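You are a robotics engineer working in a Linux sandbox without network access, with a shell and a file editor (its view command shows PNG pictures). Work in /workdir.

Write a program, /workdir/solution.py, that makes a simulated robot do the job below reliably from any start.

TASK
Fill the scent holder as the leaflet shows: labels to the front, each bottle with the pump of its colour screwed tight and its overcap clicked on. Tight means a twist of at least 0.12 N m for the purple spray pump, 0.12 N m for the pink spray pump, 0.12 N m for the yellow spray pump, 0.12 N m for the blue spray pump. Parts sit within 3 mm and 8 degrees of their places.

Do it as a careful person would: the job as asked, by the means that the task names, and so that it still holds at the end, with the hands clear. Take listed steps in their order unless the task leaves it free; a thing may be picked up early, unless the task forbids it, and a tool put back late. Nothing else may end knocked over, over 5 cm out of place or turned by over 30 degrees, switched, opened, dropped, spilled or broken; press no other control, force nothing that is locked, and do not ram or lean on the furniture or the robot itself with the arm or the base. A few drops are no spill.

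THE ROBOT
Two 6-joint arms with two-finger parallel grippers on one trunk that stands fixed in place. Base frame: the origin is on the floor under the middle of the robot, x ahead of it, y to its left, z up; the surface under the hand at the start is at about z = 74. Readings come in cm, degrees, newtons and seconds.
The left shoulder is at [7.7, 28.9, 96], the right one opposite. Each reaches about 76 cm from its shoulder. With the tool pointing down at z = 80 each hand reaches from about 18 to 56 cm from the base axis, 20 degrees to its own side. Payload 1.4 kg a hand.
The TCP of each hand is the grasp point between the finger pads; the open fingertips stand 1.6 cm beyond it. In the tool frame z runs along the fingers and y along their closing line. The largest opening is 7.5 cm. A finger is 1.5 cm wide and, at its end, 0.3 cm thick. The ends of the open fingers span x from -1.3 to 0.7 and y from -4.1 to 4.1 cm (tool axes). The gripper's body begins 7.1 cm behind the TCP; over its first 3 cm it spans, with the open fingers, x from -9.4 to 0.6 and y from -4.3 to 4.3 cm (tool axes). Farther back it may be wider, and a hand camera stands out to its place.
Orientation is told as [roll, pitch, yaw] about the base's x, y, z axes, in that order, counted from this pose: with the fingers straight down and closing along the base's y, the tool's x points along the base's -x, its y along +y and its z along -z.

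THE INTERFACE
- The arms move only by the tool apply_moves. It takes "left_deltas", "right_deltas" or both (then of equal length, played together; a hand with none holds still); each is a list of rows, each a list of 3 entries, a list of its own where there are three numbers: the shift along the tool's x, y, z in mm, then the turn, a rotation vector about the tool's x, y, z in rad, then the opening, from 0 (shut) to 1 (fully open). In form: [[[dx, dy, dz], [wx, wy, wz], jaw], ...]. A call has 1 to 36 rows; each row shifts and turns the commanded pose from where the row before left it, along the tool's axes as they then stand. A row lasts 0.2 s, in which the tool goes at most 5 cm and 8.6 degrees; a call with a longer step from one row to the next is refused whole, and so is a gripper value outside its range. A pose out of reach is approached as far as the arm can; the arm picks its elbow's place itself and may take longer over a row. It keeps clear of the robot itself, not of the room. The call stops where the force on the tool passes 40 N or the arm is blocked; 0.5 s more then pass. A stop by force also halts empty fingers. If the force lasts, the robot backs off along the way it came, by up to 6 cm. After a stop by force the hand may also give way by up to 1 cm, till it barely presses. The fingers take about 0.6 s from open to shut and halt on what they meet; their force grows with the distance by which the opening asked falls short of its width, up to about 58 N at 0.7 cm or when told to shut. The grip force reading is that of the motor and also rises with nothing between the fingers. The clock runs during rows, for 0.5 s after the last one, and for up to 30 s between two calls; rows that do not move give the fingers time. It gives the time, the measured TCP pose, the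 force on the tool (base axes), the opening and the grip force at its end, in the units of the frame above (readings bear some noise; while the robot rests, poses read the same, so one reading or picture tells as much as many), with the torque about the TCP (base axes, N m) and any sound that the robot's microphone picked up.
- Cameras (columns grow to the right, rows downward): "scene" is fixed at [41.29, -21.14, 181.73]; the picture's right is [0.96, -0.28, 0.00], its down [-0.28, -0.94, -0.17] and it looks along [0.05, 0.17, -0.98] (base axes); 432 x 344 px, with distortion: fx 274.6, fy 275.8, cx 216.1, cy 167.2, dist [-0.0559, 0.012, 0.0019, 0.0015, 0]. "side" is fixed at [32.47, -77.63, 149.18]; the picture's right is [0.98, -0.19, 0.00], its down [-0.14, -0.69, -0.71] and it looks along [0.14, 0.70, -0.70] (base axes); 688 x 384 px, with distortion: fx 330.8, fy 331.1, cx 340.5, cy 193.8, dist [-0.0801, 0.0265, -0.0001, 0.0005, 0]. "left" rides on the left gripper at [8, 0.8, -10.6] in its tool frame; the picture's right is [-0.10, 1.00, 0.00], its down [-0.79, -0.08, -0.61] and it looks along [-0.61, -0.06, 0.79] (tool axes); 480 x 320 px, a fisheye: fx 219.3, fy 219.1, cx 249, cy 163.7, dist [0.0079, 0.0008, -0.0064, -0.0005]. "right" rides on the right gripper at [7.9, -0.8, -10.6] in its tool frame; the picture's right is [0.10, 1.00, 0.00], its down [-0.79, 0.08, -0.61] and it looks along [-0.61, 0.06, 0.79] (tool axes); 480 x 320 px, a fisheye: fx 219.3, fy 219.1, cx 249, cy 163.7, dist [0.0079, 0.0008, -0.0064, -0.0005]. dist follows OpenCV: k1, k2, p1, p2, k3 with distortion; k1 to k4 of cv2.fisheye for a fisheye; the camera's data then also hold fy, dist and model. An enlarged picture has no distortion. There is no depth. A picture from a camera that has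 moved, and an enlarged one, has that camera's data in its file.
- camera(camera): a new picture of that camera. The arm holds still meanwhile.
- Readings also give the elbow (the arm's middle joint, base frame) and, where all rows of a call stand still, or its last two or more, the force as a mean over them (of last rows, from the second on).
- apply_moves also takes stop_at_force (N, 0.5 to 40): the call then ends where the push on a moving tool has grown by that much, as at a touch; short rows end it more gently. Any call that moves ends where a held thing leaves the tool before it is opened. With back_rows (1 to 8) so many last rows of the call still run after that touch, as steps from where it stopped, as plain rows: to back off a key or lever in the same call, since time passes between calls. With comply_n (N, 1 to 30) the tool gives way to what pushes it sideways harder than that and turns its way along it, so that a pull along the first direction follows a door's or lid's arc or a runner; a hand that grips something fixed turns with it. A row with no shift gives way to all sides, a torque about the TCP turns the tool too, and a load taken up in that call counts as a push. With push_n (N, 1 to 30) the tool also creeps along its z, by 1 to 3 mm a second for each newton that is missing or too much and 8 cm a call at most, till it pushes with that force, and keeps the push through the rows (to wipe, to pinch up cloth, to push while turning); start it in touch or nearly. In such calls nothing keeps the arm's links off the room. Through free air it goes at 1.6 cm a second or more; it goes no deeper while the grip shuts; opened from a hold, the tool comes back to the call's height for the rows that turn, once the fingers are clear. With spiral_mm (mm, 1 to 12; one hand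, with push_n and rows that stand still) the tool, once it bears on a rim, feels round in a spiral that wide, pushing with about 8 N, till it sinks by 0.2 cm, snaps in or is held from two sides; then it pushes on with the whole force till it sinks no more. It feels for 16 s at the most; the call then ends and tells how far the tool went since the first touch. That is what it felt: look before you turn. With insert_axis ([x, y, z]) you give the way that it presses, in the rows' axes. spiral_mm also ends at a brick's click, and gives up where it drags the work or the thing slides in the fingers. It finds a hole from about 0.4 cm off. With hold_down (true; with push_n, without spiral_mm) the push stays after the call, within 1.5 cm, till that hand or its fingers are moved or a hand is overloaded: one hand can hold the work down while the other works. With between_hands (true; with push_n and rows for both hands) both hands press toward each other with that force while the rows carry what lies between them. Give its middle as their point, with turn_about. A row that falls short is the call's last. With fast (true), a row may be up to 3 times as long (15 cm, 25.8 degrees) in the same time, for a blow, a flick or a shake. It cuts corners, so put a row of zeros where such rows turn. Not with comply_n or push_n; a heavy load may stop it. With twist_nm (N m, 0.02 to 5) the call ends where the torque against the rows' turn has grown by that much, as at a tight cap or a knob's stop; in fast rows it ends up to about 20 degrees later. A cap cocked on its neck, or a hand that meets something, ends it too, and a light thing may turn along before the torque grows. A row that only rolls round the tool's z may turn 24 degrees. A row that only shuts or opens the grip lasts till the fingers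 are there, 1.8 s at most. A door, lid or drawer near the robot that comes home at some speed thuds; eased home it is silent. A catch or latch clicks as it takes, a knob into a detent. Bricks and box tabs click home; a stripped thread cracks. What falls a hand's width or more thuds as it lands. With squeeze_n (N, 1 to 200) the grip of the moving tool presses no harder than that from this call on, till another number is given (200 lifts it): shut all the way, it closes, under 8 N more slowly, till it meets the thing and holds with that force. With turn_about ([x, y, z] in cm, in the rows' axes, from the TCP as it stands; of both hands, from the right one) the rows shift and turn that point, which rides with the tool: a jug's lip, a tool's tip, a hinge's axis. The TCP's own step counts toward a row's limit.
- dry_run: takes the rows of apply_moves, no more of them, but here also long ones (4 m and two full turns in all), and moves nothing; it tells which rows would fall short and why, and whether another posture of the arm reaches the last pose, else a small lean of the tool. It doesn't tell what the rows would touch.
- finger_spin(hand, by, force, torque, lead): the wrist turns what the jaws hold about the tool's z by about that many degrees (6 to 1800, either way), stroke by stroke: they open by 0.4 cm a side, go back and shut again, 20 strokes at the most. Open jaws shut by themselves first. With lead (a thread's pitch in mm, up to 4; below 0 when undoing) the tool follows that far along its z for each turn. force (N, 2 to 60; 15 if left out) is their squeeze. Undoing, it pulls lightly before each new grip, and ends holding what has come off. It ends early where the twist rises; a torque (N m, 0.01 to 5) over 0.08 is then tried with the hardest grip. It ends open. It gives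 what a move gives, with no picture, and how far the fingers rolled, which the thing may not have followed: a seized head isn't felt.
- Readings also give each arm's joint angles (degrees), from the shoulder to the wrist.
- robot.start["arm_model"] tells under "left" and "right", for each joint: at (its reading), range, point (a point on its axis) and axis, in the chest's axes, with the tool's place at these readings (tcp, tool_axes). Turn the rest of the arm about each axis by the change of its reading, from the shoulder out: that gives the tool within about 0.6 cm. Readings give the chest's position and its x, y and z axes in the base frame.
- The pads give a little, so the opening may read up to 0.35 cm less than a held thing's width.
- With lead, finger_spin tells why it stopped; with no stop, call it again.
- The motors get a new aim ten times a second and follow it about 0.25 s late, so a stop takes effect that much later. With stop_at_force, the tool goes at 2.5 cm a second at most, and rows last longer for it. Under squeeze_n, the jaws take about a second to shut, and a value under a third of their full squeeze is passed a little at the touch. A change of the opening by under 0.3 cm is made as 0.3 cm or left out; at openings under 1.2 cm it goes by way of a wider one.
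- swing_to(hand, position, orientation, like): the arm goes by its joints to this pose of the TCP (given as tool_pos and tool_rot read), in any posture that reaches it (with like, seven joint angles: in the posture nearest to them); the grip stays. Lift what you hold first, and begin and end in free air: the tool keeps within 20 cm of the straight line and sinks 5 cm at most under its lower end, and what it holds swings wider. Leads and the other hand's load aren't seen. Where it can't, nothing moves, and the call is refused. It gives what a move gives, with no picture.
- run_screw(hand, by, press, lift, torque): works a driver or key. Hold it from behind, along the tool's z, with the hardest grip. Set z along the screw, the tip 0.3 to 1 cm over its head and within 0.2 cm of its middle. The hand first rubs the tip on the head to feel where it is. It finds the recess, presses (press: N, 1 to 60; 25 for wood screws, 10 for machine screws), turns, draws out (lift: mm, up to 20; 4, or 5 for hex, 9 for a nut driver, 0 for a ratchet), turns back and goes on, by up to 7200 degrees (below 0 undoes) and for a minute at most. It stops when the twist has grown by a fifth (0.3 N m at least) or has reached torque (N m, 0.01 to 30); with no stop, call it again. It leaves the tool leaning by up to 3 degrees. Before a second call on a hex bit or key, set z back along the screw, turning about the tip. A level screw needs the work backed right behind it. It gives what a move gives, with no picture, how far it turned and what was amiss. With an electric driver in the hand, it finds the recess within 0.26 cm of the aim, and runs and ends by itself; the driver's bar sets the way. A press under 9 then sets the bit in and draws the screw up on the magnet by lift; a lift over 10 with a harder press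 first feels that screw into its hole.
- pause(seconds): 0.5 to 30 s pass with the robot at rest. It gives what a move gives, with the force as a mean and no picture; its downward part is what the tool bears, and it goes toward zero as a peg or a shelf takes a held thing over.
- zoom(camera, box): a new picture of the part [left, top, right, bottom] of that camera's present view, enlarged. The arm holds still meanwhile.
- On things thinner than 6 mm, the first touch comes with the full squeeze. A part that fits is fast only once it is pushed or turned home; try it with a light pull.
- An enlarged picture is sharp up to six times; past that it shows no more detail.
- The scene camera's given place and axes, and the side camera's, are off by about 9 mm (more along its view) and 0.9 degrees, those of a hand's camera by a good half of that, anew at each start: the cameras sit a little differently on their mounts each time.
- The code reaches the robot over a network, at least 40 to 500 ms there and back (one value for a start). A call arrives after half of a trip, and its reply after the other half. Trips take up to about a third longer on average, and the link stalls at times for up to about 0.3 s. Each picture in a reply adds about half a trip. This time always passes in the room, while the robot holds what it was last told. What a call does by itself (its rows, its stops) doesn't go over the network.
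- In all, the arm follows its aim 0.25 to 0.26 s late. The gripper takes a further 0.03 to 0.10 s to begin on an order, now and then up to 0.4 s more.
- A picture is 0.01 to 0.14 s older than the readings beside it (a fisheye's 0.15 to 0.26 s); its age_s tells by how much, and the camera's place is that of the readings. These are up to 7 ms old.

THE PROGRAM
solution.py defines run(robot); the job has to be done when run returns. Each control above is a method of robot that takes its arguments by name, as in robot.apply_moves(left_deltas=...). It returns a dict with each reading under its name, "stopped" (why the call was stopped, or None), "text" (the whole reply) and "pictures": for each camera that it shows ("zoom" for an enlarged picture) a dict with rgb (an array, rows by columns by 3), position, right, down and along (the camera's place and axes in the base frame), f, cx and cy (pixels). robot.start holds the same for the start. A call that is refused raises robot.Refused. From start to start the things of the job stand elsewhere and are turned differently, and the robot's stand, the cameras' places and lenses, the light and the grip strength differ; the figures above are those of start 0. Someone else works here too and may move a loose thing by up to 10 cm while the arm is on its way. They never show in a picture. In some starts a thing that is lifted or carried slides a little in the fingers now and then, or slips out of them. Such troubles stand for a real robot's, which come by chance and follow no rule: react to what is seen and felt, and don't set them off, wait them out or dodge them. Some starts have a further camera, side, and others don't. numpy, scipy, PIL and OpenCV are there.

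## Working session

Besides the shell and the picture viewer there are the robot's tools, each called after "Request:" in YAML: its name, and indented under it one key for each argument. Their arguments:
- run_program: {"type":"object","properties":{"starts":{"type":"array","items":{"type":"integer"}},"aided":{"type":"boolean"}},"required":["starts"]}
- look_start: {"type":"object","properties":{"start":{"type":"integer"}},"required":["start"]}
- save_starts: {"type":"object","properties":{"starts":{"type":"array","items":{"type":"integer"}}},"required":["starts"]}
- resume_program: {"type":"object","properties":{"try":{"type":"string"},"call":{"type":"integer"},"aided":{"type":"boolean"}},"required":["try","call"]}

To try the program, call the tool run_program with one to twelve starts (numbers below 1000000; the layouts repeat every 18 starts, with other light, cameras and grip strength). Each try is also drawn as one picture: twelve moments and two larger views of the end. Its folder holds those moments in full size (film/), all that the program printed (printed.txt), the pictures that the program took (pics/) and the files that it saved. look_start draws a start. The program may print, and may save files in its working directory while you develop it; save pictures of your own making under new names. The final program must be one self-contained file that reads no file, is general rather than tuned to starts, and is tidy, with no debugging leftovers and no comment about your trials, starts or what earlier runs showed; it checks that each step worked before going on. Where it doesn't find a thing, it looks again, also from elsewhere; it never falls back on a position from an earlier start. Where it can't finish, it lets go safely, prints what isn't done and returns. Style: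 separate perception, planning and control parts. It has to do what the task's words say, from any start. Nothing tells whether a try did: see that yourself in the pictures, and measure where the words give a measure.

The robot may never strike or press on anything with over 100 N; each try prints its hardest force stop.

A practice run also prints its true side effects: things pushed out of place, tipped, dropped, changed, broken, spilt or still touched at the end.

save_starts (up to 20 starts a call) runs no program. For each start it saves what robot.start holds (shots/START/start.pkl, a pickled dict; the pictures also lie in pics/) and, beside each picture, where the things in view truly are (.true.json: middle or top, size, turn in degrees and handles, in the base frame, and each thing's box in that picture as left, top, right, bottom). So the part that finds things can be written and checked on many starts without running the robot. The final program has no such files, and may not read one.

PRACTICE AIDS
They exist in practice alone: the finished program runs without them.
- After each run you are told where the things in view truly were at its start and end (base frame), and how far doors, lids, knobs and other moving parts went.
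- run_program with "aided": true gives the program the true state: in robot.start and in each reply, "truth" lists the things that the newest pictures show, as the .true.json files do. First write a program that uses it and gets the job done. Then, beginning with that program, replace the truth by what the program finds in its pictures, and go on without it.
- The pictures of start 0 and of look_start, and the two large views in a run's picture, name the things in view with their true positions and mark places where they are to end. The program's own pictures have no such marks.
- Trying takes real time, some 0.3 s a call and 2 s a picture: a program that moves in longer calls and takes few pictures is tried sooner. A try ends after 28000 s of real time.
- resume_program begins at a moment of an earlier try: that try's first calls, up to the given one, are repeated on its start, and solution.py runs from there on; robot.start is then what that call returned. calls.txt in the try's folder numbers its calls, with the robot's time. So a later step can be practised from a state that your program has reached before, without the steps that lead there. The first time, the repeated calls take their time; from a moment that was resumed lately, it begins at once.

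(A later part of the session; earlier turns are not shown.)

```bash
cd /workdir; cat dev/src/5_job.py
```

```text
# ======================================================================================
# The job
# ======================================================================================

def outline_box(thing, margin):
    """The corners of a box round the thing."""
    points = apply(thing.pose, np.vstack([solid.points for solid in thing.shape]))
    return corners(*zip(points.min(0) - margin, points.max(0) + margin))


class Job:
    # Offsets, along and across the camera's view, at which a fit is tried.
    SEARCH = np.array([(0, 0), (0.13, 0), (-0.13, 0), (0, 0), (0.26, 0), (-0.26, 0), (0.06, 0.1),
                       (0.06, -0.1), (-0.12, 0.1), (-0.12, -0.1), (0.38, 0), (-0.38, 0)])
    TURNING_SQUEEZE, HARDEST_SQUEEZE, TIGHT, MOST_TURNS = 31, 43, 0.17, 4
    MOST_TILT, ROUNDS, ATTEMPTS = 12, 4, 6

    def __init__(self, robot):
        self.calibration = Calibration(robot.start)
        self.cameras = Cameras(robot, self.calibration)
        self.scene = Scene()
        self.planner = Planner(self.scene, self.calibration.models)
        self.arms = {hand: Arm(robot, hand, self.calibration.models[hand]) for hand in HANDS}
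        self.busy = self.arms["left"]
        self.parked = set()
        self.held = self.hold = self.grip = self.in_hand = None
        self.mishaps = 0

    # ---- moving about

    def travel(self, arm, goal):
        """Takes the hand through free air, with the other arm out of the way."""
        for other in self.arms.values():
            if other is not arm:
                self.park(other)
        self.parked.discard(arm.hand)
        self.go(arm, goal)

    def spheres(self, arm):
        load = [load_spheres(self.held.kind, self.in_hand)] if self.held else []
        return np.vstack([hand_spheres(round(arm.width, 1)), *load])

    def go(self, arm, goal):
        self.busy = arm
        arm.regain_aim()
        before = arm.q
        arm.follow(self.planner.route(arm.hand, arm.tool, goal, self.spheres(arm), [self.held]))
        arm.learn(before, arm.sense)

    def park(self, arm):
        if arm.hand not in self.parked:
            self.go(arm, PARKED[arm.hand])
            self.parked.add(arm.hand)

    def withdraw(self, arm):
        """Rises straight up until hand and load are clear of all things."""
        for _ in range(7):
            above = shift(z=2) @ arm.tool
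            room = gaps(arm.tool[None], self.spheres(arm), self.scene.bodies(self.held)).min()
            if room > 2 or np.isinf(self.planner.strain(arm.hand, above, 1)[0]):
                break
            arm.move(above, 1.0)

    # ---- looking

    def look(self, arm, points):
        """A close-up of these points, and the fingers as they stand in it."""
        picture = self.cameras.close_up(arm.hand, arm.camera, points)
        return picture, Body(arm.fingers.shape, arm.model.tool(picture.joints))

    def view(self, points, **options):
        """Takes the nearer hand's camera to where it sees these points well."""
        arm = self.arms["left" if points[:, 1].mean() > 0 else "right"]
        self.travel(arm, self.planner.viewpoint(arm.hand, points, **options))
        return arm

    def sweep(self, upset=False):
        """Searches picture after picture for what is missing, and pauses after each."""
        for name in self.calibration.given:
            for arm in self.arms.values():
                self.park(arm)
            picture = self.cameras.overview(name)
            if upset and name == "scene":
                self.scene.review(picture, self.scene.loose(), upset=True)
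            self.scene.survey(picture, upset=upset)
            yield
        for y, x in itertools.product((38, 13, -13, -38), (38, 58)):
            patch = corners((x - 6, x + 6), (y - 8, y + 8), [TABLE + 2])
            arm = self.view(patch, lean=15, range_=38)
            self.scene.survey(self.cameras.overview(arm.hand), [arm.fingers], upset)
            yield

    def look_around(self, arm, thing, goal):
        """Makes sure that nothing has been moved into the way down to this tool pose."""
        near = [other for other in self.scene.loose() if other not in (self.held, self.scene.stand)
                and np.linalg.norm(other.middle - goal[:3, 3]) < 24]
        self.scene.review(self.cameras.overview(arm.hand), near, [arm.fingers])
        room = gaps(goal[None], self.spheres(arm), self.scene.bodies(thing), floor=0).min()
        if room < -0.4:
            raise Setback(f"something is in the way of the {thing}")

    def sight_holder(self, name, picture, others):
        holder = self.scene.holder
        near = around(holder.pose, 4.5, range(-9, 10, 3))
        found = search(picture, holder.shape, near, (2, 2, 1.5, 3, 3, 4), others)
        if found.score > 0.3:
            found = fit(picture, Body(holder.shape, found.pose), (2, 2, 2, 4, 4, 4), others, 0.4)
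        if found.score < 0.65:
            raise Setback("the holder does not show well")
        self.calibration.add(name, picture, found)
        return found.pose

    def sight_fingers(self, arm):
        for opening in (4.5, FULL_OPENING):
            arm.set_jaw(opening)
            arm.send([arm.aim] * 2)
            shape = finger_shape(round(arm.width, 2), 3)
            picture, fingers = self.look(arm, apply(arm.tool, corners((-2, 2), (-5, 5), (-1, 2))))
            tries = [fit(picture, Body(shape, fingers.pose @ shift(x, y)), [0.6] * 6, (), 0.6,
                         fingers.pose) for x in (-0.5, 0, 0.5) for y in (-0.5, 0, 0.5)]
            found = max(tries, key=lambda result: result.score)
            if found.score > 0.3:
                self.calibration.add(arm.hand, picture, found, of_holder=False)

    def update_calibration(self):
        """Solves anew; what the scene camera found moves with that camera."""
        old = self.calibration.camera("scene")
        self.calibration.solve()
        new = self.calibration.camera("scene")
        for thing in self.scene.things:
            if thing.pose is not None:
                line_of_sight = new[:3, :3] @ apply(inverse(old), thing.middle)
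                seen = new[:3, 3] + line_of_sight * (thing.middle[2] - new[2, 3]) / line_of_sight[2]
                thing.pose = shift(*seen - thing.middle) @ thing.pose
        self.scene.holder.pose = self.calibration.holder

    def calibrate(self):
        """Looks at the holder from many postures to learn where the hands truly are."""
        scene, holder = self.scene, self.scene.holder
        self.calibration.holder = standing(*holder.pose[:2, 3], yaw_of(holder.pose))
        picture = self.cameras.close_up("scene", self.calibration.camera("scene"),
                                        outline_box(holder, 3))
        with suppress(*TROUBLE):
            self.sight_holder("scene", picture, scene.bodies(holder))
        plates = np.zeros((len(POCKETS), len(COLOURS)))
        for arm, side in zip(self.arms.values(), (1, -1)):
            views = [(0, 15, 36, 0), (40, 10, 32, 4), (30, 45, 30, -5), (0, 50, 34, 0),
                     (-35, 35, 28, 5), (-30, 0, 27, 0), (5, 25, 24, -4)]
            for k, (aside, lean, range_, y) in enumerate(views):
                target = apply(holder.pose, corners((-3, 3), side * y + np.arange(-8, 9, 4), [2]))
                with suppress(*TROUBLE):
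                    self.travel(arm, self.planner.viewpoint(arm.hand, target, side * aside, lean,
                                                            range_, [holder]))
                    picture, fingers = self.look(arm, outline_box(holder, 3 if k < 2 else 1))
                    others = [*scene.bodies(holder), fingers]
                    plates += read_plates(picture, self.sight_holder(arm.hand, picture, others),
                                          others)
                order = tuple(COLOURS[best] for best in plates.argmax(1))
                if len(set(order)) == len(order) and plates.max(1).min() > 0.5:
                    holder.plates = order
                if k == 0:
                    self.sight_fingers(arm)
                if k in (0, 2, len(views) - 1):
                    self.update_calibration()
        if not holder.plates:
            raise Setback("the holder's name plates cannot be read")

    def locate(self, arm, thing, leeway=2.0):
        """Finds a loose thing near where it is thought to be, from where the hand is now.

        Returns the picture, and what else stands in it.
        """
        picture, fingers = self.look(arm, outline_box(thing, 0.7 * leeway + 0.3))
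        in_stand = thing.kind == "pump" and not is_lying(thing.pose)
        others = [*self.scene.bodies(thing, self.scene.stand if in_stand else None), fingers]
        spread = Scene.NEAR_BY if abs(wrap(lean_of(thing.pose), 180)) < 5 else Scene.ASKEW
        turned = leeway > 1 and (thing.kind == "bottle" or is_lying(thing.pose))
        poses = around(thing.pose, leeway, range(-45, 45, 9) if turned else [0])
        found = search(picture, thing.shape, poses, spread, others)
        if found.score < 0.8:
            start = thing.pose if found.pose is None else found.pose
            better = track(picture, Body(thing.shape, start), spread, others)
            found = better if better.score > max(found.score, 0.75) else found
        if found.score < 0.5:
            raise Setback(f"the {thing} is not where it was")
        round_side_up = thing.kind != "bottle" and is_lying(found.pose)
        thing.pose = levelled(found.pose) if round_side_up else found.pose
        return picture, others

    def inspect(self, thing):
        """Looks at a loose thing from near by, from more sides till label or open end are known."""
        for aside in (0, 45, -45):
            arm = self.view(outline_box(thing, -0.7), aside=aside, but=[thing])
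            height, upright = thing.pose[2, 3], lean_of(thing.pose) < 5
            thing.note_looks(*self.locate(arm, thing))
            lowest = apply(thing.pose, thing.shape[0].points)[:, 2].min()
            if upright and lean_of(thing.pose) < 20:
                thing.pose = standing(*thing.pose[:2, 3], yaw_of(thing.pose), height)
            elif lowest < TABLE + 0.6:
                thing.pose = shift(z=TABLE - lowest) @ thing.pose
            if thing.known or thing.kind == "bottle" and is_lying(thing.pose):
                break

    def spot_mounted(self, arm, thing):
        """Tells whether a pump or cap is seen upright on its bottle, and takes note of it."""
        thing.pose = self.scene.goal(thing) @ shift(z=0.6 * ENGAGED[thing.kind])
        with suppress(*TROUBLE):
            height = self.sight_stack(arm, thing.colour, thing)[1]
            thing.placed = bool(height < self.scene.seat_height(thing) + ENGAGED[thing.kind])
            return True
        thing.pose = None
        return False

    def spot(self, thing, point):
        """Looks for a lost thing round a point, however it may rest there."""
        goal = self.scene.goal(thing)
        at_goal = np.linalg.norm((point - goal[:3, 3])[:2]) < 5
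        box = point + corners((-4, 4), (-4, 4), (-1, 3))
        thing.pose = None
        thing.assume(0)
        arm = self.view(box, lean=35 if at_goal else 15, range_=28)
        if at_goal and thing.kind != "bottle" and self.spot_mounted(arm, thing):
            return True
        picture, fingers = self.look(arm, point + corners((-7, 7), (-7, 7), (-2, 4)))
        steps = np.arange(-4.5, 4.6, 0.4)
        sets = self.scene.possible_poses(thing, True, point[0] + steps, point[1] + steps)
        if at_goal:
            sets.insert(0, around(goal, 1.5, heights=(0, 0.7, 1.4)))
        found = self.scene.seek(picture, thing, sets, [fingers], rummage, Scene.NEAR_BY)
        if found.score < 0.55:
            return False
        thing.pose = found.pose
        off = inverse(goal) @ found.pose
        thing.placed = bool(thing.kind == "bottle" and np.linalg.norm(off[:2, 3]) < 1.2
                            and lean_of(off) < 6 and off[2, 3] < 0.8)
        return True

    def find(self, thing):
        """Looks for a lost thing: on the table, in its place, and where it was last."""
        leads = [apply(self.scene.goal(thing), (0, 0, 2))]
        if thing.pose is not None:
            leads.append(np.r_[thing.middle[:2], TABLE + 3])
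        thing.pose, thing.placed = None, False
        for _ in self.sweep(upset=True):
            if thing.pose is not None:
                leads.insert(0, thing.middle)
            while leads:
                if self.spot(thing, leads.pop(0)):
                    return
        raise Setback(f"the {thing} cannot be found")

    def sight_stack(self, arm, colour, top=None):
        """The pose of a seated bottle as seen from here, and the height of its topmost part."""
        parts, bottle = self.scene.parts(colour), self.scene.bottles[colour]
        box = corners((-2.6, 2.6), (-2.6, 2.6), (2, 13.5))
        picture, fingers = self.look(arm, apply(bottle.pose, box))
        mounted = parts[:parts.index(top or bottle) + 1]
        heights = [apply(inverse(bottle.pose), part.pose[:3, 3])[2] for part in mounted]
        others = [*self.scene.bodies(*mounted), fingers]

        def stack(count):
            return sum((raised(part.shape, height)
                        for part, height in zip(mounted[:count], heights)), ())

        found = track(picture, Body(stack(3), bottle.pose), (0.5, 0.5, 0.4, 0.6, 0.6, 3), others,
                      bottle.pose)
        if top is not None and not top.done:
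            guesses = self.scene.seat_height(top) + np.arange(0, 1.5, 0.28)
            heights[-1], score = height_on_axis(picture, top.shape, found.pose, guesses,
                                                [*others, Body(stack(-1), found.pose)])
            if score < 0.55:
                raise Setback(f"the {top} is not in its place")
            top.pose = bottle.pose @ shift(z=heights[-1])
            found = fit(picture, Body(stack(3), found.pose), (0.5, 0.5, 0.4, 0.4, 0.4, 3), others,
                        0.2)
        if found.score < 0.45:
            raise Setback(f"the {bottle} is not in its pocket")
        return found.pose, heights[-1]

    def sight_axis(self, arm, colour, top, height):
        """An upright pose on the bottle's axis, this high above its foot."""
        return shift(*apply(self.sight_stack(arm, colour, top)[0], (0, 0, height)))

    def has_lost_hold(self, arm):
        return arm.width < min(0.6, self.hold.width - 0.45)

    def check_hold(self, arm):
        """Measures how the held thing sits in the fingers."""
        thing = self.held
        thing.pose = arm.tool @ self.in_hand
        if self.has_lost_hold(arm):
            raise Setback(f"the {thing} has slipped out of the fingers")
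        shape = pump_shape(thing.colour, tube=True) if thing.kind == "pump" else thing.shape
        if thing.kind == "bottle":
            ratio = (arm.width + 0.03) / self.hold.width
            shape = squeezed(shape, self.in_hand[1, :3], ratio if 0.9 < ratio < 1 else 1)
< truncated lines 299-374 >
...r.drop_off(arm.hand, self.held, lean))
        arm.sink(shift(z=DROP_HEIGHT - arm.tool[2, 3]) @ arm.tool, FINGERTIP)
        self.release(arm)

    def feed(self, arm, sight, depth, point=(0, 0, 0), radius=0.0, ahead=0.0, within=0.04,
             onward=0.0, joins=False):
        """Lowers the held thing past an edge; where it catches, it is lifted and tried again.

        `sight` measures the pose at which the thing is level with that edge. With `onward`,
        the thing must then go down freely to that depth. With `joins`, it may take hold of the
        bottle unfelt; a bottle that is seen to come up with it is set down again.
        """
        along = arm.camera[:2, 2] / np.linalg.norm(arm.camera[:2, 2])
        offsets = (self.SEARCH * within / 0.04 + [ahead, 0]) @ [along, along[::-1] * [-1, 1]]
        gate = first = sight()
        for offset in offsets:
            lead = apply(self.in_hand, point)
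            if arm.height(self.holding(gate), lead) < 0.25:
                arm.hoist(self.holding(gate, 0.35), lead)
            arm.settle(shift(*offset) @ self.holding(gate, 0.5), lead, 0.22, 4, 0.6, 0.5 + PAST)
            gate = sight()
            lead = apply(self.in_hand, point)
            if joins and gate[2, 3] > first[2, 3] + 0.42:
                arm.sink(self.holding(first, -depth), lead)
                return offset
            miss = arm.miss(self.holding(gate), lead)
            if miss[2] < PAST:
                self.check_upright()
            elif np.linalg.norm(miss[:2]) > 0.8:
                raise Setback(f"the {self.held} has gone down beside its place")
            arm.line_up(shift(*offset) @ self.holding(gate), lead, radius, within)
            if arm.plunge(self.holding(gate, -depth), lead) < depth - 0.38:
                if not onward or arm.sink(shift(*offset) @ self.holding(gate, -onward), lead) < 0.5:
                    return offset
                arm.rise(0.8 - arm.height(self.holding(gate), lead))
        raise Setback(f"the {self.held} does not go in")

    # ---- bottles

    def sight_pocket(self, arm, thing):
        """The bottle's goal as the hand's camera sees the holder from here."""
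        self.check_hold(arm)
        holder, goal = self.scene.holder, self.scene.goal(thing)
        picture, fingers = self.look(arm, apply(goal, corners((-9, 9), (-4, 4), (0, 3))))
        found = track(picture, Body(holder.shape, holder.pose), (0.6, 0.6, 0.5, 0.7, 0.7, 1.5),
                      [*self.scene.bodies(holder), fingers], shift(*goal[:3, 3]))
        if found.score < 0.4:
            raise Setback("the holder is not where it was")
        return found.pose @ inverse(holder.pose) @ goal

    def seat(self, arm, bottle):
        """Lowers the held bottle into its pocket."""
        goal, rim = self.scene.goal(bottle), HOLDER_HEIGHT - POCKET_FLOOR
        self.travel(arm, self.holding(goal, rim + 4))
        self.check_hold(arm)
        arm.move(self.holding(goal, rim + 1.3))
        goal = self.sight_pocket(arm, bottle)
        arm.settle(self.holding(goal, rim + 0.6), self.in_hand[:3, 3], 0.12, height=0.4)
        self.feed(arm, lambda: self.sight_pocket(arm, bottle) @ shift(z=rim - BOTTLE_BEVEL), 0.6,
                  radius=3.0, ahead=-0.06)
        arm.sink(self.holding(goal, -0.1), self.in_hand[:3, 3], lag=0.8)
        self.release(arm)
        bottle.placed = True

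    def check_seat(self, bottle):
        """Makes sure that the bottle stands on the floor of its pocket, its label to the front."""
        goal = bottle.pose = self.scene.goal(bottle)
        bottle.assume(2)
        arm, box = self.busy, outline_box(bottle, -0.7)
        from_the_front = -self.planner.bearing(arm.hand, goal[:3, 3])
        self.travel(arm, self.planner.viewpoint(arm.hand, box, from_the_front, 35,
                                                but=[bottle, self.scene.holder]))
        bottle.note_looks(*self.locate(arm, bottle, 1.0))
        off = inverse(goal) @ bottle.pose
        if np.linalg.norm(off[:3, 3]) > 1.2:
            raise Setback(f"the {bottle} does not stand right in its pocket")
        bottle.placed = bottle.done = bool(abs(yaw_of(off)) < 8)
        if bottle.done:
            bottle.pose = goal
            bottle.assume(8)

    # ---- pumps

    def insert(self, arm, pump):
        """Threads the pump's tube into the bottle and sets its collar on the thread."""
        bottle = self.scene.bottles[pump.colour]
        mouth = bottle.pose @ shift(z=BOTTLE_HEIGHT)
        mouth = self.planner.best_yaw(arm.hand, pump, mouth, self.hold, self.in_hand)

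        def sight(height=0.0):
            self.check_hold(arm)
            return (self.sight_axis(arm, pump.colour, None, BOTTLE_HEIGHT + height)
                    @ pose(mouth[:3, :3]))

        self.travel(arm, self.holding(mouth, TUBE_LENGTH + 2))
        self.feed(arm, lambda: sight(TUBE_LENGTH), 0.7, (0, 0, -TUBE_LENGTH), within=0.11,
                  onward=3.2)
        gate = sight()
        self.check_upright()
        arm.sink(self.holding(gate, 1.3), self.in_hand[:3, 3], step=0.6, lag=1.3)
        self.feed(arm, sight, BOTTLE_HEIGHT - THREAD_START + 0.2, ahead=0.17, joins=True)
        self.release(arm)
        pump.pose, pump.placed = bottle.pose @ shift(z=THREAD_START), True

    def screw(self, pump):
        """Turns the collar stroke by stroke until it is down and the twist has clearly risen."""
        stroke = self.planner.stroke(pump)
        arm, hold = self.arms[stroke.hand], HOLDS["pump"]
        count = (stroke.first - stroke.last) // 25 + 2
        headings = np.linspace(stroke.first - 8, stroke.last, count)
        feet = np.array([self.scene.bottles[pump.colour].pose[:3, 3]] * 2)
        height = pump.pose[2, 3] - feet[0, 2]

        def sight(end):
            """Notes where the bottle is seen from one end of the stroke."""
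            nonlocal height
            seen, height = self.sight_stack(arm, pump.colour, pump)
            feet[end] = apply(seen, (0, 0, height)) - height * UP
            if height > PUMP_SEAT + ENGAGED["pump"]:
                raise Setback(f"the {pump} is not on the thread")

        def at(heading, rise=0.0):
            share = (headings[0] - heading) / (headings[0] - headings[-1])
            return (shift(*feet[0] + share * (feet[1] - feet[0]) + (height + rise) * UP)
                    @ grasp_pose(hold, heading, stroke.lean))

        def swivel(first, last, step, rise=0.0):
            between = np.linspace(first, last, int(abs(last - first) / step) + 2)
            arm.follow(np.array([at(heading, rise) for heading in between[1:]]))

        arm.jaw = hold.opening
        self.travel(arm, at(stroke.first, hold.rise))
        sight(slice(None))
        arm.move(at(stroke.first, 2.5))
        arm.settle(at(stroke.first, 2.5), within=0.25, height=0.3)
        arm.move(at(stroke.first), 1.0)
        swivel(stroke.first, headings[0], 4)
        free, squeeze, turned, stalls = [arm.twist], self.TURNING_SQUEEZE, 0, 0
        while turned < self.MOST_TURNS * 360:
            sight(0 if turned else slice(None))
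            arm.settle(at(headings[0]), within=0.13)
            arm.set_jaw(0, squeeze)
            if abs(arm.width - hold.width + 0.15) > 0.45:
                raise Setback(f"the fingers miss the {pump}")
            twists, before = [], height
            for first, last in zip(headings, headings[1:]):
                swivel(first, last, 4, -0.1)
                twists.append(arm.twist)
                turned += first - last
                tight = len(twists) > 1 and min(twists[-2:]) - np.median(free) > self.TIGHT
                if tight:
                    break
            arm.loosen(hold.opening - 0.4)
            sight([] if tight else 1)
            stalls = stalls + 1 if tight else 0
            if tight and (height < PUMP_SEAT + 0.2 or stalls > 1 and turned > 700):
                arm.move(at(last, hold.rise), 1.0, 2.6)
                pump.pose, pump.done = self.scene.goal(pump), True
                return
            if height > PUMP_SEAT + 0.15:
                free += twists
            elif before < PUMP_SEAT + 0.08:
                squeeze = min(squeeze + 6, self.HARDEST_SQUEEZE)
            start = arm.q
            swivel(last, headings[0], 7)
            arm.learn(start, arm.sense)
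        raise Setback(f"the {pump} does not get tight")

    # ---- overcaps

    def cover(self, arm, cap):
        """Slips the cap over the pump's head and ferrule."""
        pump, head = self.scene.pumps[cap.colour], PUMP_HEIGHT - COLLAR_HEIGHT
        goal = self.planner.best_yaw(arm.hand, cap, self.scene.goal(cap), self.hold, self.in_hand)

        def sight(height):
            self.check_hold(arm)
            return self.sight_axis(arm, cap.colour, pump, CAP_SEAT + height) @ pose(goal[:3, :3])

        self.travel(arm, self.holding(goal, head + 2.5))
        self.feed(arm, lambda: sight(head), 0.7, within=0.08)
        self.feed(arm, lambda: sight(FERRULE_HEIGHT), FERRULE_HEIGHT, joins=True)
        self.release(arm)
        cap.pose, cap.placed = self.scene.goal(cap), True

    def click(self, cap):
        """Presses on the cap with the shut fingers until it snaps home."""
        def snapped():
            return any(arm.heard("snap", "click") for arm in self.arms.values())

        def sight():
            seen, height = self.sight_stack(arm, cap.colour, cap)
            if height > CAP_SEAT + ENGAGED["cap"]:
                raise Setback(f"the {cap} sits too high on its pump")
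            return apply(seen, (0, 0, height + CAP_HEIGHT))

        hand, tool = self.planner.pressing(cap, apply(cap.pose, (0, 0, CAP_HEIGHT)), self.busy.hand)
        arm = self.arms[hand]
        arm.jaw = HOLDS["cap"].opening
        self.travel(arm, shift(z=3) @ tool)
        tool = shift(*sight() - apply(tool, FINGERTIP)) @ tool
        if not snapped():
            arm.set_jaw(0, 10)
            arm.move(shift(z=1.0) @ tool, 1.0)
            arm.settle(shift(z=0.6) @ tool, FINGERTIP, 0.22)
            arm.line_up(tool, FINGERTIP, within=0.1)
            arm.plunge(shift(z=-1) @ tool, FINGERTIP, lag=0.7)
            arm.press(FINGERTIP, range(5, 36, 3), snapped)
            arm.rise(3)
            arm.set_jaw(HOLDS["cap"].opening)
            sight()
        cap.pose, cap.done = self.scene.goal(cap), snapped()

    # ---- the whole

    def prepare(self):
        """Finds all things and learns the arms' errors."""
        for hand, arm in self.arms.items():
            arm.swing(arm.model.joints(PARKED[hand])[0])
            self.parked.add(hand)
        for _ in self.sweep():
            if not self.scene.missing():
                break
        if self.scene.holder.pose is None:
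            raise Setback("the holder cannot be found")
        self.calibrate()

    def carry(self, thing, put_in_place):
        """Takes a thing to its place, or to the table if it needs another grip."""
        if not self.held:
            self.inspect(thing)
        direct = thing.known and not (self.held and self.mishaps > 1)
        plan = self.planner.transfer(thing, direct,
                                     self.held and (self.busy.hand, self.hold, self.in_hand))
        arm = self.arms[plan.hand]
        if not self.held:
            self.pick(arm, thing, plan)
        if plan.final:
            put_in_place(arm, thing)
        else:
            self.set_down(arm, plan.goal)

    def free_hand(self, opening):
        """Gets the busy hand clear. It keeps what it holds, unless that may stick on a bottle."""
        arm = self.busy
        if self.held and self.has_lost_hold(arm):
            self.held = None
        if self.held and self.held.kind in CAPTIVE:
            off = inverse(self.scene.goal(self.held)) @ arm.tool @ self.in_hand
            if (np.linalg.norm(off[:2, 3]) < 1.5 and off[2, 3] < CAPTIVE[self.held.kind]
                    and lean_of(off) < 2 * self.MOST_TILT):
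                self.release(arm)
        if not self.held and arm.width > 0.6 and arm.jaw == 0:
            arm.loosen(max(opening, min(arm.width + 1, FULL_OPENING)))
        self.withdraw(arm)

    def recover(self, thing):
        """Finds out how things stand after a setback."""
        self.busy.send([self.busy.aim] * 4)
        self.free_hand(HOLDS[thing.kind].opening)
        self.mishaps += 1
        if self.held and self.mishaps < 4:
            self.check_hold(self.busy)
            return
        if self.held:
            self.put_away(self.busy)
        self.find(thing)

    def install(self, thing):
        """Puts a thing in its place and makes it fast, with as many new starts as it takes."""
        put_in_place, make_fast = {"bottle": (self.seat, self.check_seat),
                                   "pump": (self.insert, self.screw),
                                   "cap": (self.cover, self.click)}[thing.kind]
        upset = thing.pose is None or bool(thing.troubles)
        for _ in range(self.ATTEMPTS):
            self.planner.variety = np.clip(len(thing.troubles) - 1, 0, 3)
            try:
                if upset:
                    self.recover(thing)
                if not thing.placed:
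                    for arm in self.arms.values():
                        arm.sounds.clear()
                    self.carry(thing, put_in_place)
                if thing.placed:
                    make_fast(thing)
                if thing.done:
                    return
                upset = False
            except TROUBLE as trouble:
                thing.troubles.append(str(trouble))
                upset = True
                if isinstance(trouble, Impasse) and not self.held:
                    break
        self.let_go()

    def let_go(self):
        """Puts down what is held, and takes both hands away."""
        with suppress(*TROUBLE):
            self.free_hand(0)
            if self.held:
                self.put_away(self.busy)
        for arm in self.arms.values():
            with suppress(*TROUBLE):
                self.park(arm)

    def work(self):
        """Bottles, pumps, caps. A thing that cannot be done now gets another turn later."""
        self.prepare()
        for step, _, colour in itertools.product(range(3), range(self.ROUNDS),
                                                 self.scene.holder.plates):
            *below, part = self.scene.parts(colour)[:step + 1]
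            if not self.held and not part.done and all(other.done for other in below):
                self.install(part)


def run(robot):
    job = Job(robot)
    try:
        job.work()
    except TROUBLE as trouble:
        print(f"Stopped: {trouble}.")
    job.let_go()
    undone = [part for colour in COLOURS for part in job.scene.parts(colour) if not part.done]
    for part in undone:
        print(f"Not done: the {part}" + (f" ({part.troubles[-1]})." if part.troubles else "."))
    if not undone:
        print("The holder is filled.")
```

Request:
run_program:
  starts: [90,91,92,93,94,95,96,97,98,99,100,101]
  aided: false

```text
start 90: the program ran to its end; ended at 2483 s after 1383 calls; force stops 0; side effects: none; picture: runs/045_start90/film.png
truly, at the start (base frame, cm): purple scent bottle middle [50.6, 32.9, 78.9], turned -104.0 degrees; pink scent bottle middle [60.2, 10.0, 78.9], turned 167.0 degrees; yellow scent bottle middle [38.8, 13.2, 78.9], turned 13.0 degrees; blue scent bottle middle [51.0, 22.4, 78.9], turned -112.0 degrees; purple spray pump middle [54.6, -47.0, 80.0], turned -98.0 degrees; purple overcap middle [53.9, -28.9, 75.5], turned -115.0 degrees; pink spray pump middle [56.2, -35.9, 80.0], turned -98.0 degrees; pink overcap middle [40.7, -48.0, 75.5], turned 159.0 degrees; yellow spray pump middle [53.8, -52.5, 80.0], turned -98.0 degrees; yellow overcap middle [58.9, -21.9, 75.5], turned 32.0 degrees; blue spray pump middle [55.4, -41.4, 80.0], turned -98.0 degrees; blue overcap middle [35.3, -35.9, 75.5], turned -120.0 degrees; pump stand middle [55.0, -44.2, 77.7], turned -98.0 degrees
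truly, at the end (base frame, cm): purple scent bottle middle [48.0, 4.8, 79.7], turned -93.0 degrees; pink scent bottle middle [48.0, -2.4, 79.7], turned -93.0 degrees; yellow scent bottle middle [48.0, -9.6, 79.7], turned -93.0 degrees; blue scent bottle middle [48.0, -16.8, 79.7], turned -93.0 degrees; purple spray pump middle [48.0, 4.8, 81.9], turned -38.0 degrees; purple overcap middle [48.0, 4.8, 86.4], turned 13.0 degrees; pink spray pump middle [48.0, -2.4, 81.9], turned -44.0 degrees; pink overcap middle [48.0, -2.4, 86.4], turned 167.0 degrees; yellow spray pump middle [48.0, -9.6, 81.9], turned -66.0 degrees; yellow overcap middle [48.0, -9.6, 86.4], turned -15.0 degrees; blue spray pump middle [48.0, -16.8, 81.9], turned -58.0 degrees; blue overcap middle [48.0, -16.8, 86.4], turned -172.0 degrees; pump stand middle [55.0, -44.2, 77.7], turned -98.0 degrees
The holder is filled.

start 91: the program ran to its end; ended at 2227 s after 1235 calls; force stops 0; side effects: none; picture: runs/045_start91/film.png
truly, at the start (base frame, cm): purple scent bottle middle [66.8, 29.3, 78.9], turned -93.0 degrees; pink scent bottle middle [40.2, 13.3, 78.9], turned -84.0 degrees; yellow scent bottle middle [40.2, 26.4, 78.9], turned -107.0 degrees; blue scent bottle middle [47.2, 16.7, 78.9], turned -72.0 degrees; purple spray pump middle [57.4, -42.5, 80.0], turned -71.0 degrees; purple overcap middle [39.3, -38.2, 75.5], turned -68.0 degrees; pink spray pump middle [53.8, -31.9, 80.0], turned -71.0 degrees; pink overcap middle [34.2, -41.7, 75.5], turned -66.0 degrees; yellow spray pump middle [59.2, -47.8, 80.0], turned -71.0 degrees; yellow overcap middle [43.5, -31.0, 75.5], turned 150.0 degrees; blue spray pump middle [55.6, -37.2, 80.0], turned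 -71.0 degrees; blue overcap middle [41.7, -44.2, 75.5], turned -90.0 degrees; pump stand middle [56.5, -39.8, 77.7], turned -71.0 degrees
truly, at the end (base frame, cm): purple scent bottle middle [48.0, 4.8, 79.7], turned -93.0 degrees; pink scent bottle middle [48.0, -2.4, 79.7], turned -92.0 degrees; yellow scent bottle middle [48.0, -9.6, 79.7], turned -93.0 degrees; blue scent bottle middle [48.0, -16.8, 79.7], turned -93.0 degrees; purple spray pump middle [48.0, 4.8, 81.9], turned -38.0 degrees; purple overcap middle [48.0, 4.8, 86.4], turned 42.0 degrees; pink spray pump middle [48.0, -2.4, 81.9], turned -58.0 degrees; pink overcap middle [48.0, -2.4, 86.4], turned 77.0 degrees; yellow spray pump middle [48.0, -9.6, 81.9], turned -96.0 degrees; yellow overcap middle [48.0, -9.6, 86.4], turned 178.0 degrees; blue spray pump middle [48.0, -16.8, 81.9], turned -64.0 degrees; blue overcap middle [48.0, -16.8, 86.4], turned -90.0 degrees; pump stand middle [56.5, -39.8, 77.7], turned -71.0 degrees
The holder is filled.

start 92: the program ran to its end; ended at 2786 s after 1335 calls; force stops 0; side effects: none; picture: runs/045_start92/film.png
truly, at the start (base frame, cm): purple scent bottle middle [60.9, 31.0, 78.9], turned -6.0 degrees; pink scent bottle middle [35.0, 25.5, 78.9], turned 174.0 degrees; yellow scent bottle middle [52.6, 33.4, 78.9], turned -40.0 degrees; blue scent bottle middle [45.7, 22.7, 78.9], turned -97.0 degrees; purple spray pump middle [58.2, -31.1, 80.0], turned -88.0 degrees; purple overcap middle [40.6, -26.6, 75.5], turned -113.0 degrees; pink spray pump middle [57.7, -19.9, 80.0], turned -88.0 degrees; pink overcap middle [34.6, -35.1, 75.5], turned -59.0 degrees; yellow spray pump middle [58.4, -36.7, 80.0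], turned -88.0 degrees; yellow overcap middle [37.5, -15.2, 75.5], turned -104.0 degrees; blue spray pump middle [58.0, -25.5, 80.0], turned -88.0 degrees; blue overcap middle [36.1, -26.7, 75.5], turned -83.0 degrees; pump stand middle [58.1, -28.3, 77.7], turned -88.0 degrees
truly, at the end (base frame, cm): purple scent bottle middle [48.0, 9.8, 79.7], turned -93.0 degrees; pink scent bottle middle [48.0, 2.6, 79.7], turned -93.0 degrees; yellow scent bottle middle [48.0, -4.6, 79.7], turned -93.0 degrees; blue scent bottle middle [48.0, -11.8, 79.7], turned -93.0 degrees; purple spray pump middle [48.0, 9.8, 81.9], turned -41.0 degrees; purple overcap middle [48.0, 9.8, 86.4], turned -29.0 degrees; pink spray pump middle [48.0, 2.6, 81.9], turned -75.0 degrees; pink overcap middle [48.0, 2.6, 86.4], turned -116.0 degrees; yellow spray pump middle [48.0, -4.6, 81.9], turned -67.0 degrees; yellow overcap middle [48.0, -4.6, 86.4], turned 175.0 degrees; blue spray pump middle [48.0, -11.8, 81.9], turned -96.0 degrees; blue overcap middle [48.0, -11.8, 86.4], turned -173.0 degrees
The holder is filled.

start 93: the program ran to its end; ended at 2698 s after 1451 calls; force stops 0; side effects: none; picture: runs/045_start93/film.png
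truly, at the start (base frame, cm): purple scent bottle middle [58.0, 32.4, 78.9], turned -32.0 degrees; pink scent bottle middle [44.6, 19.3, 78.9], turned -133.0 degrees; yellow scent bottle middle [35.4, 15.0, 78.9], turned -148.0 degrees; blue scent bottle middle [60.6, 21.0, 78.9], turned -12.0 degrees; purple spray pump middle [56.5, -42.1, 80.0], turned -85.0 degrees; purple overcap middle [38.5, -36.3, 75.5], turned -83.0 degrees; pink spray pump middle [55.6, -30.9, 80.0], turned -85.0 degrees; pink overcap middle [37.6, -42.7, 75.5], turned -94.0 degrees; yellow spray pump middle [57.0, -47.6, 80.0], turned -85.0 degrees; yellow overcap middle [38.4, -16.0, 75.5], turned 101.0 degrees; blue spray pump middle [56.1, -36.5, 80.0], turned -85.0 degrees; blue overcap middle [42.9, -34.5, 75.5], turned -8.0 degrees; pump stand middle [56.3, -39.3, 77.7], turned -85.0 degrees
truly, at the end (base frame, cm): purple scent bottle middle [48.0, 4.8, 79.7], turned -93.0 degrees; pink scent bottle middle [48.0, -2.4, 79.7], turned -93.0 degrees; yellow scent bottle middle [48.0, -9.6, 79.7], turned -93.0 degrees; blue scent bottle middle [48.0, -16.8, 79.7], turned -93.0 degrees; purple spray pump middle [48.0, 4.8, 81.9], turned 13.0 degrees; purple overcap middle [48.0, 4.8, 86.4], turned -105.0 degrees; pink spray pump middle [48.0, -2.4, 81.9], turned -61.0 degrees; pink overcap middle [48.0, -2.4, 86.4], turned -114.0 degrees; yellow spray pump middle [48.0, -9.6, 81.9], turned -90.0 degrees; yellow overcap middle [48.0, -9.6, 86.4], turned 138.0 degrees; blue spray pump middle [48.0, -16.8, 81.9], turned -70.0 degrees; blue overcap middle [48.0, -16.8, 86.4], turned -26.0 degrees; pump stand middle [56.3, -39.3, 77.7], turned -85.0 degrees
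The holder is filled.

start 94: the program ran to its end; ended at 2460 s after 1171 calls; force stops 0; side effects: none; picture: runs/045_start94/film.png
truly, at the start (base frame, cm): purple scent bottle middle [61.7, 31.0, 78.9], turned -95.0 degrees; pink scent bottle middle [38.5, 21.3, 78.9], turned -119.0 degrees; yellow scent bottle middle [43.0, 29.0, 78.9], turned -120.0 degrees; blue scent bottle middle [49.6, 20.9, 78.9], turned -133.0 degrees; purple spray pump middle [55.6, -37.8, 80.0], turned -78.0 degrees; purple overcap middle [38.8, -33.7, 75.5], turned -99.0 degrees; pink spray pump middle [53.3, -26.8, 80.0], turned -78.0 degrees; pink overcap middle [32.9, -44.6, 75.5], turned -79.0 degrees; yellow spray pump middle [56.7, -43.3, 80.0], turned -78.0 degrees; yellow overcap middle [37.9, -26.7, 75.5], turned -127.0 degrees; blue spray pump middle [54.4, -32.3, 80.0], turned -78.0 degrees; blue overcap middle [32.8, -32.9, 75.5], turned 121.0 degrees; pump stand middle [55.0, -35.1, 77.7], turned -78.0 degrees
truly, at the end (base frame, cm): purple scent bottle middle [48.0, 9.8, 79.7], turned -92.0 degrees; pink scent bottle middle [48.0, 2.6, 79.7], turned -93.0 degrees; yellow scent bottle middle [48.0, -4.6, 79.7], turned -92.0 degrees; blue scent bottle middle [48.0, -11.8, 79.7], turned -93.0 degrees; purple spray pump middle [48.0, 9.8, 81.9], turned -58.0 degrees; purple overcap middle [48.0, 9.8, 86.4], turned -127.0 degrees; pink spray pump middle [48.0, 2.6, 81.9], turned -42.0 degrees; pink overcap middle [48.0, 2.6, 86.4], turned 46.0 degrees; yellow spray pump middle [48.0, -4.6, 81.9], turned -64.0 degrees; yellow overcap middle [48.0, -4.6, 86.4], turned 150.0 degrees; blue spray pump middle [48.0, -11.8, 81.9], turned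 -67.0 degrees; blue overcap middle [48.0, -11.8, 86.4], turned -126.0 degrees; pump stand middle [55.0, -35.1, 77.7], turned -78.0 degrees
The holder is filled.

start 95: the program ran to its end; ended at 2537 s after 1304 calls; force stops 0; side effects: none; picture: runs/045_start95/film.png
truly, at the start (base frame, cm): purple scent bottle middle [58.0, 30.3, 78.9], turned -61.0 degrees; pink scent bottle middle [39.7, 20.8, 78.9], turned -90.0 degrees; yellow scent bottle middle [37.3, 36.1, 78.9], turned -55.0 degrees; blue scent bottle middle [48.0, 25.0, 78.9], turned -151.0 degrees; purple spray pump middle [58.5, -39.2, 80.0], turned -63.0 degrees; purple overcap middle [37.8, -20.1, 75.5], turned -83.0 degrees; pink spray pump middle [53.5, -29.2, 80.0], turned -63.0 degrees; pink overcap middle [34.7, -38.2, 75.5], turned -119.0 degrees; yellow spray pump middle [61.0, -44.2, 80.0], turned -63.0 degrees; yellow overcap middle [51.5, -19.6, 75.5], turned -51.0 degrees; blue spray pump middle [56.0, -34.2, 80.0], turned -63.0 degrees; blue overcap middle [35.7, -29.0, 75.5], turned -109.0 degrees; pump stand middle [57.3, -36.7, 77.7], turned -63.0 degrees
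truly, at the end (base frame, cm): purple scent bottle middle [48.0, 9.8, 79.7], turned -93.0 degrees; pink scent bottle middle [48.0, 2.6, 79.7], turned -92.0 degrees; yellow scent bottle middle [48.0, -4.6, 79.7], turned -93.0 degrees; blue scent bottle middle [48.0, -11.8, 79.7], turned -92.0 degrees; purple spray pump middle [48.0, 9.8, 81.9], turned -53.0 degrees; purple overcap middle [48.0, 9.8, 86.4], turned 9.0 degrees; pink spray pump middle [48.0, 2.6, 81.9], turned 11.0 degrees; pink overcap middle [48.0, 2.6, 86.4], turned 27.0 degrees; yellow spray pump middle [48.0, -4.6, 81.9], turned -91.0 degrees; yellow overcap middle [48.0, -4.6, 86.4], turned 32.0 degrees; blue spray pump middle [48.0, -11.8, 81.9], turned 16.0 degrees; blue overcap middle [48.0, -11.8, 86.4], turned 165.0 degrees; pump stand middle [57.3, -36.7, 77.7], turned -64.0 degrees
The holder is filled.

start 96: the program ran to its end; ended at 2221 s after 1244 calls; force stops 0; side effects: none; picture: runs/045_start96/film.png
truly, at the start (base frame, cm): purple scent bottle middle [53.6, 33.5, 78.9], turned -49.0 degrees; pink scent bottle middle [57.8, 7.2, 78.9], turned -90.0 degrees; yellow scent bottle middle [45.7, 17.9, 78.9], turned -179.0 degrees; blue scent bottle middle [57.1, 17.4, 78.9], turned -87.0 degrees; purple spray pump middle [53.9, -41.7, 80.0], turned -90.0 degrees; purple overcap middle [41.2, -24.7, 75.5], turned -74.0 degrees; pink spray pump middle [53.8, -30.5, 80.0], turned -90.0 degrees; pink overcap middle [35.0, -39.9, 75.5], turned -116.0 degrees; yellow spray pump middle [53.9, -47.3, 80.0], turned -90.0 degrees; yellow overcap middle [43.1, -29.6, 75.5], turned -119.0 degrees; blue spray pump middle [53.9, -36.1, 80.0], turned -90.0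 degrees; blue overcap middle [36.4, -31.8, 75.5], turned -82.0 degrees; pump stand middle [53.9, -38.9, 77.7], turned -90.0 degrees
truly, at the end (base frame, cm): purple scent bottle middle [48.0, 4.8, 79.7], turned -93.0 degrees; pink scent bottle middle [48.0, -2.4, 79.7], turned -93.0 degrees; yellow scent bottle middle [48.0, -9.6, 79.7], turned -93.0 degrees; blue scent bottle middle [48.0, -16.8, 79.7], turned -93.0 degrees; purple spray pump middle [48.0, 4.8, 81.9], turned -36.0 degrees; purple overcap middle [48.0, 4.8, 86.4], turned -151.0 degrees; pink spray pump middle [48.0, -2.4, 81.9], turned -95.0 degrees; pink overcap middle [48.0, -2.4, 86.4], turned 170.0 degrees; yellow spray pump middle [48.0, -9.6, 81.9], turned -65.0 degrees; yellow overcap middle [48.0, -9.6, 86.4], turned -82.0 degrees; blue spray pump middle [48.0, -16.8, 81.9], turned -64.0 degrees; blue overcap middle [48.0, -16.8, 86.4], turned -174.0 degrees; pump stand middle [53.9, -38.9, 77.7], turned -90.0 degrees
The holder is filled.

start 97: the program ran to its end; ended at 2957 s after 1354 calls; force stops 0; side effects: none; picture: runs/045_start97/film.png
truly, at the start (base frame, cm): purple scent bottle middle [62.0, 29.2, 78.9], turned -67.0 degrees; pink scent bottle middle [33.8, 14.1, 78.9], turned 148.0 degrees; yellow scent bottle middle [51.4, 29.1, 78.9], turned -20.0 degrees; blue scent bottle middle [51.7, 21.2, 78.9], turned 110.0 degrees; purple spray pump middle [52.8, -36.0, 80.0], turned -97.0 degrees; purple overcap middle [33.9, -17.8, 75.5], turned -65.0 degrees; pink spray pump middle [54.1, -24.9, 80.0], turned -97.0 degrees; pink overcap middle [38.9, -35.9, 75.5], turned -63.0 degrees; yellow spray pump middle [52.1, -41.6, 80.0],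 turned -97.0 degrees; yellow overcap middle [38.3, -23.9, 75.5], turned -83.0 degrees; blue spray pump middle [53.4, -30.5, 80.0], turned -97.0 degrees; blue overcap middle [43.4, -41.7, 75.5], turned -103.0 degrees; pump stand middle [53.1, -33.3, 77.7], turned -97.0 degrees
truly, at the end (base frame, cm): purple scent bottle middle [48.0, 9.8, 79.7], turned -93.0 degrees; pink scent bottle middle [48.0, 2.6, 79.7], turned -92.0 degrees; yellow scent bottle middle [48.0, -4.6, 79.7], turned -92.0 degrees; blue scent bottle middle [48.0, -11.8, 79.7], turned -93.0 degrees; purple spray pump middle [48.0, 9.8, 81.9], turned -42.0 degrees; purple overcap middle [48.0, 9.8, 86.4], turned 19.0 degrees; pink spray pump middle [48.0, 2.6, 81.9], turned -45.0 degrees; pink overcap middle [48.0, 2.6, 86.4], turned -76.0 degrees; yellow spray pump middle [48.0, -4.6, 81.9], turned -32.0 degrees; yellow overcap middle [48.0, -4.6, 86.4], turned -144.0 degrees; blue spray pump middle [48.0, -11.8, 81.9], turned -71.0 degrees; blue overcap middle [48.0, -11.8, 86.4], turned -89.0 degrees; pump stand middle [53.1, -33.3, 77.7], turned -97.0 degrees
The holder is filled.

start 98: the program ran to its end; ended at 2602 s after 1409 calls; force stops 0; side effects: none; picture: runs/045_start98/film.png
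truly, at the start (base frame, cm): purple scent bottle middle [70.0, 25.6, 78.9], turned -102.0 degrees; pink scent bottle middle [50.8, 30.3, 78.9], turned 113.0 degrees; yellow scent bottle middle [33.6, 27.3, 78.9], turned -45.0 degrees; blue scent bottle middle [60.5, 16.3, 78.9], turned 102.0 degrees; purple spray pump middle [54.2, -33.7, 80.0], turned -104.0 degrees; purple overcap middle [37.0, -23.3, 75.5], turned -125.0 degrees; pink spray pump middle [56.9, -22.9, 80.0], turned -104.0 degrees; pink overcap middle [33.5, -32.5, 75.5], turned -102.0 degrees; yellow spray pump middle [52.8, -39.2, 80.0], turned -104.0 degrees; yellow overcap middle [42.2, -6.7, 75.5], turned -52.0 degrees; blue spray pump middle [55.5, -28.3, 80.0], turned -104.0 degrees; blue overcap middle [39.4, -31.1, 75.5], turned -5.0 degrees; pump stand middle [54.8, -31.0, 77.7], turned -104.0 degrees
truly, at the end (base frame, cm): purple scent bottle middle [48.0, 14.9, 79.7], turned -91.0 degrees; pink scent bottle middle [48.0, 7.6, 79.7], turned -92.0 degrees; yellow scent bottle middle [48.0, 0.5, 79.7], turned -92.0 degrees; blue scent bottle middle [48.0, -6.8, 79.7], turned -93.0 degrees; purple spray pump middle [48.0, 14.9, 81.9], turned -26.0 degrees; purple overcap middle [48.0, 14.9, 86.4], turned -56.0 degrees; pink spray pump middle [48.0, 7.6, 81.9], turned -29.0 degrees; pink overcap middle [48.0, 7.6, 86.4], turned -154.0 degrees; yellow spray pump middle [48.0, 0.5, 81.9], turned -58.0 degrees; yellow overcap middle [48.0, 0.5, 86.4], turned -144.0 degrees; blue spray pump middle [48.0, -6.8, 81.9], turned -79.0 degrees; blue overcap middle [48.0, -6.8, 86.4], turned -39.0 degrees; pump stand middle [54.8, -31.0, 77.7], turned -104.0 degrees
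The holder is filled.

start 99: the program ran to its end; ended at 2942 s after 1507 calls; force stops 0; side effects: none; picture: runs/045_start99/film.png
truly, at the start (base frame, cm): purple scent bottle middle [65.6, 39.1, 78.9], turned -52.0 degrees; pink scent bottle middle [57.4, 17.7, 78.9], turned -133.0 degrees; yellow scent bottle middle [45.2, 37.0, 78.9], turned 56.0 degrees; blue scent bottle middle [48.8, 29.7, 78.9], turned 17.0 degrees; purple spray pump middle [63.7, -31.5, 80.0], turned -53.0 degrees; purple overcap middle [38.8, -13.6, 75.5], turned -74.0 degrees; pink spray pump middle [56.9, -22.7, 80.0], turned -53.0 degrees; pink overcap middle [47.4, -37.9, 75.5], turned 115.0 degrees; yellow spray pump middle [67.1, -36.0, 80.0], turned -53.0 degrees; yellow overcap middle [41.1, -21.1, 75.5], turned 146.0 degrees; blue spray pump middle [60.3, -27.1, 80.0], turned -53.0 degrees; blue overcap middle [47.7, -22.8, 75.5], turned -85.0 degrees; pump stand middle [62.0, -29.3, 77.7], turned -53.0 degrees
truly, at the end (base frame, cm): purple scent bottle middle [48.0, 14.8, 79.7], turned -93.0 degrees; pink scent bottle middle [48.0, 7.6, 79.7], turned -92.0 degrees; yellow scent bottle middle [48.0, 0.4, 79.7], turned -93.0 degrees; blue scent bottle middle [48.0, -6.8, 79.7], turned -93.0 degrees; purple spray pump middle [48.0, 14.8, 81.9], turned -64.0 degrees; purple overcap middle [48.0, 14.8, 86.4], turned 8.0 degrees; pink spray pump middle [48.0, 7.6, 81.9], turned 26.0 degrees; pink overcap middle [48.0, 7.6, 86.4], turned 164.0 degrees; yellow spray pump middle [48.0, 0.4, 81.9], turned -61.0 degrees; yellow overcap middle [48.0, 0.4, 86.4], turned 99.0 degrees; blue spray pump middle [48.0, -6.8, 81.9], turned -65.0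 degrees; blue overcap middle [48.0, -6.8, 86.4], turned -48.0 degrees
The holder is filled.

start 100: the program ran to its end; ended at 2621 s after 1383 calls; force stops 0; side effects: none; picture: runs/045_start100/film.png
truly, at the start (base frame, cm): purple scent bottle middle [55.6, 43.1, 78.9], turned -80.0 degrees; pink scent bottle middle [42.2, 26.6, 78.9], turned -133.0 degrees; yellow scent bottle middle [45.4, 33.7, 78.9], turned -91.0 degrees; blue scent bottle middle [66.5, 29.1, 78.9], turned 95.0 degrees; purple spray pump middle [57.9, -28.3, 80.0], turned -82.0 degrees; purple overcap middle [35.3, -26.2, 75.5], turned -72.0 degrees; pink spray pump middle [56.2, -17.2, 80.0], turned -82.0 degrees; pink overcap middle [32.8, -34.2, 75.5], turned -78.0 degrees; yellow spray pump middle [58.7, -33.8, 80.0], turned -82.0 degrees; yellow overcap middle [41.2, -9.4, 75.5], turned -72.0 degrees; blue spray pump middle [57.0, -22.8, 80.0], turned -82.0 degrees; blue overcap middle [48.8, -26.0, 75.5], turned -55.0 degrees; pump stand middle [57.5, -25.5, 77.7], turned -82.0 degrees
truly, at the end (base frame, cm): purple scent bottle middle [48.0, 14.8, 79.7], turned -92.0 degrees; pink scent bottle middle [48.0, 7.6, 79.7], turned -93.0 degrees; yellow scent bottle middle [48.0, 0.4, 79.7], turned -93.0 degrees; blue scent bottle middle [48.0, -6.8, 79.7], turned -93.0 degrees; purple spray pump middle [48.0, 14.8, 81.9], turned 35.0 degrees; purple overcap middle [48.0, 14.8, 86.4], turned 10.0 degrees; pink spray pump middle [48.0, 7.6, 81.9], turned 12.0 degrees; pink overcap middle [48.0, 7.6, 86.4], turned -130.0 degrees; yellow spray pump middle [48.0, 0.4, 81.9], turned -45.0 degrees; yellow overcap middle [48.0, 0.4, 86.4], turned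 -160.0 degrees; blue spray pump middle [48.0, -6.8, 81.9], turned -70.0 degrees; blue overcap middle [48.0, -6.8, 86.4], turned -35.0 degrees
The holder is filled.

start 101: the program ran to its end; ended at 2366 s after 1259 calls; force stops 0; side effects: none; picture: runs/045_start101/film.png
truly, at the start (base frame, cm): purple scent bottle middle [57.5, 30.6, 78.9], turned -103.0 degrees; pink scent bottle middle [58.5, 9.6, 78.9], turned -101.0 degrees; yellow scent bottle middle [42.6, 24.9, 78.9], turned -42.0 degrees; blue scent bottle middle [52.4, 17.1, 78.9], turned -83.0 degrees; purple spray pump middle [55.6, -43.2, 80.0], turned -107.0 degrees; purple overcap middle [32.8, -26.3, 75.5], turned -98.0 degrees; pink spray pump middle [58.8, -32.5, 80.0], turned -107.0 degrees; pink overcap middle [31.4, -43.1, 75.5], turned -109.0 degrees; yellow spray pump middle [54.0, -48.6, 80.0], turned -107.0 degrees; yellow overcap middle [45.2, -34.9, 75.5], turned -76.0 degrees; blue spray pump middle [57.2, -37.9, 80.0], turned -107.0 degrees; blue overcap middle [38.8, -37.0, 75.5], turned 61.0 degrees; pump stand middle [56.4, -40.5, 77.7], turned -107.0 degrees
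truly, at the end (base frame, cm): purple scent bottle middle [48.0, 4.8, 79.7], turned -92.0 degrees; pink scent bottle middle [48.0, -2.4, 79.7], turned -93.0 degrees; yellow scent bottle middle [48.0, -9.6, 79.7], turned -92.0 degrees; blue scent bottle middle [48.0, -16.8, 79.7], turned -93.0 degrees; purple spray pump middle [48.0, 4.8, 81.9], turned -35.0 degrees; purple overcap middle [48.0, 4.8, 86.4], turned -164.0 degrees; pink spray pump middle [48.0, -2.4, 81.9], turned -50.0 degrees; pink overcap middle [48.0, -2.4, 86.4], turned -125.0 degrees; yellow spray pump middle [48.0, -9.6, 81.9], turned -69.0 degrees; yellow overcap middle [48.0, -9.6, 86.4], turned -76.0 degrees; blue spray pump middle [48.0, -16.8, 81.9], turned -104.0 degrees; blue overcap middle [48.0, -16.8, 86.4], turned 75.0 degrees; pump stand middle [56.4, -40.6, 77.7], turned -106.0 degrees
The holder is filled.
```

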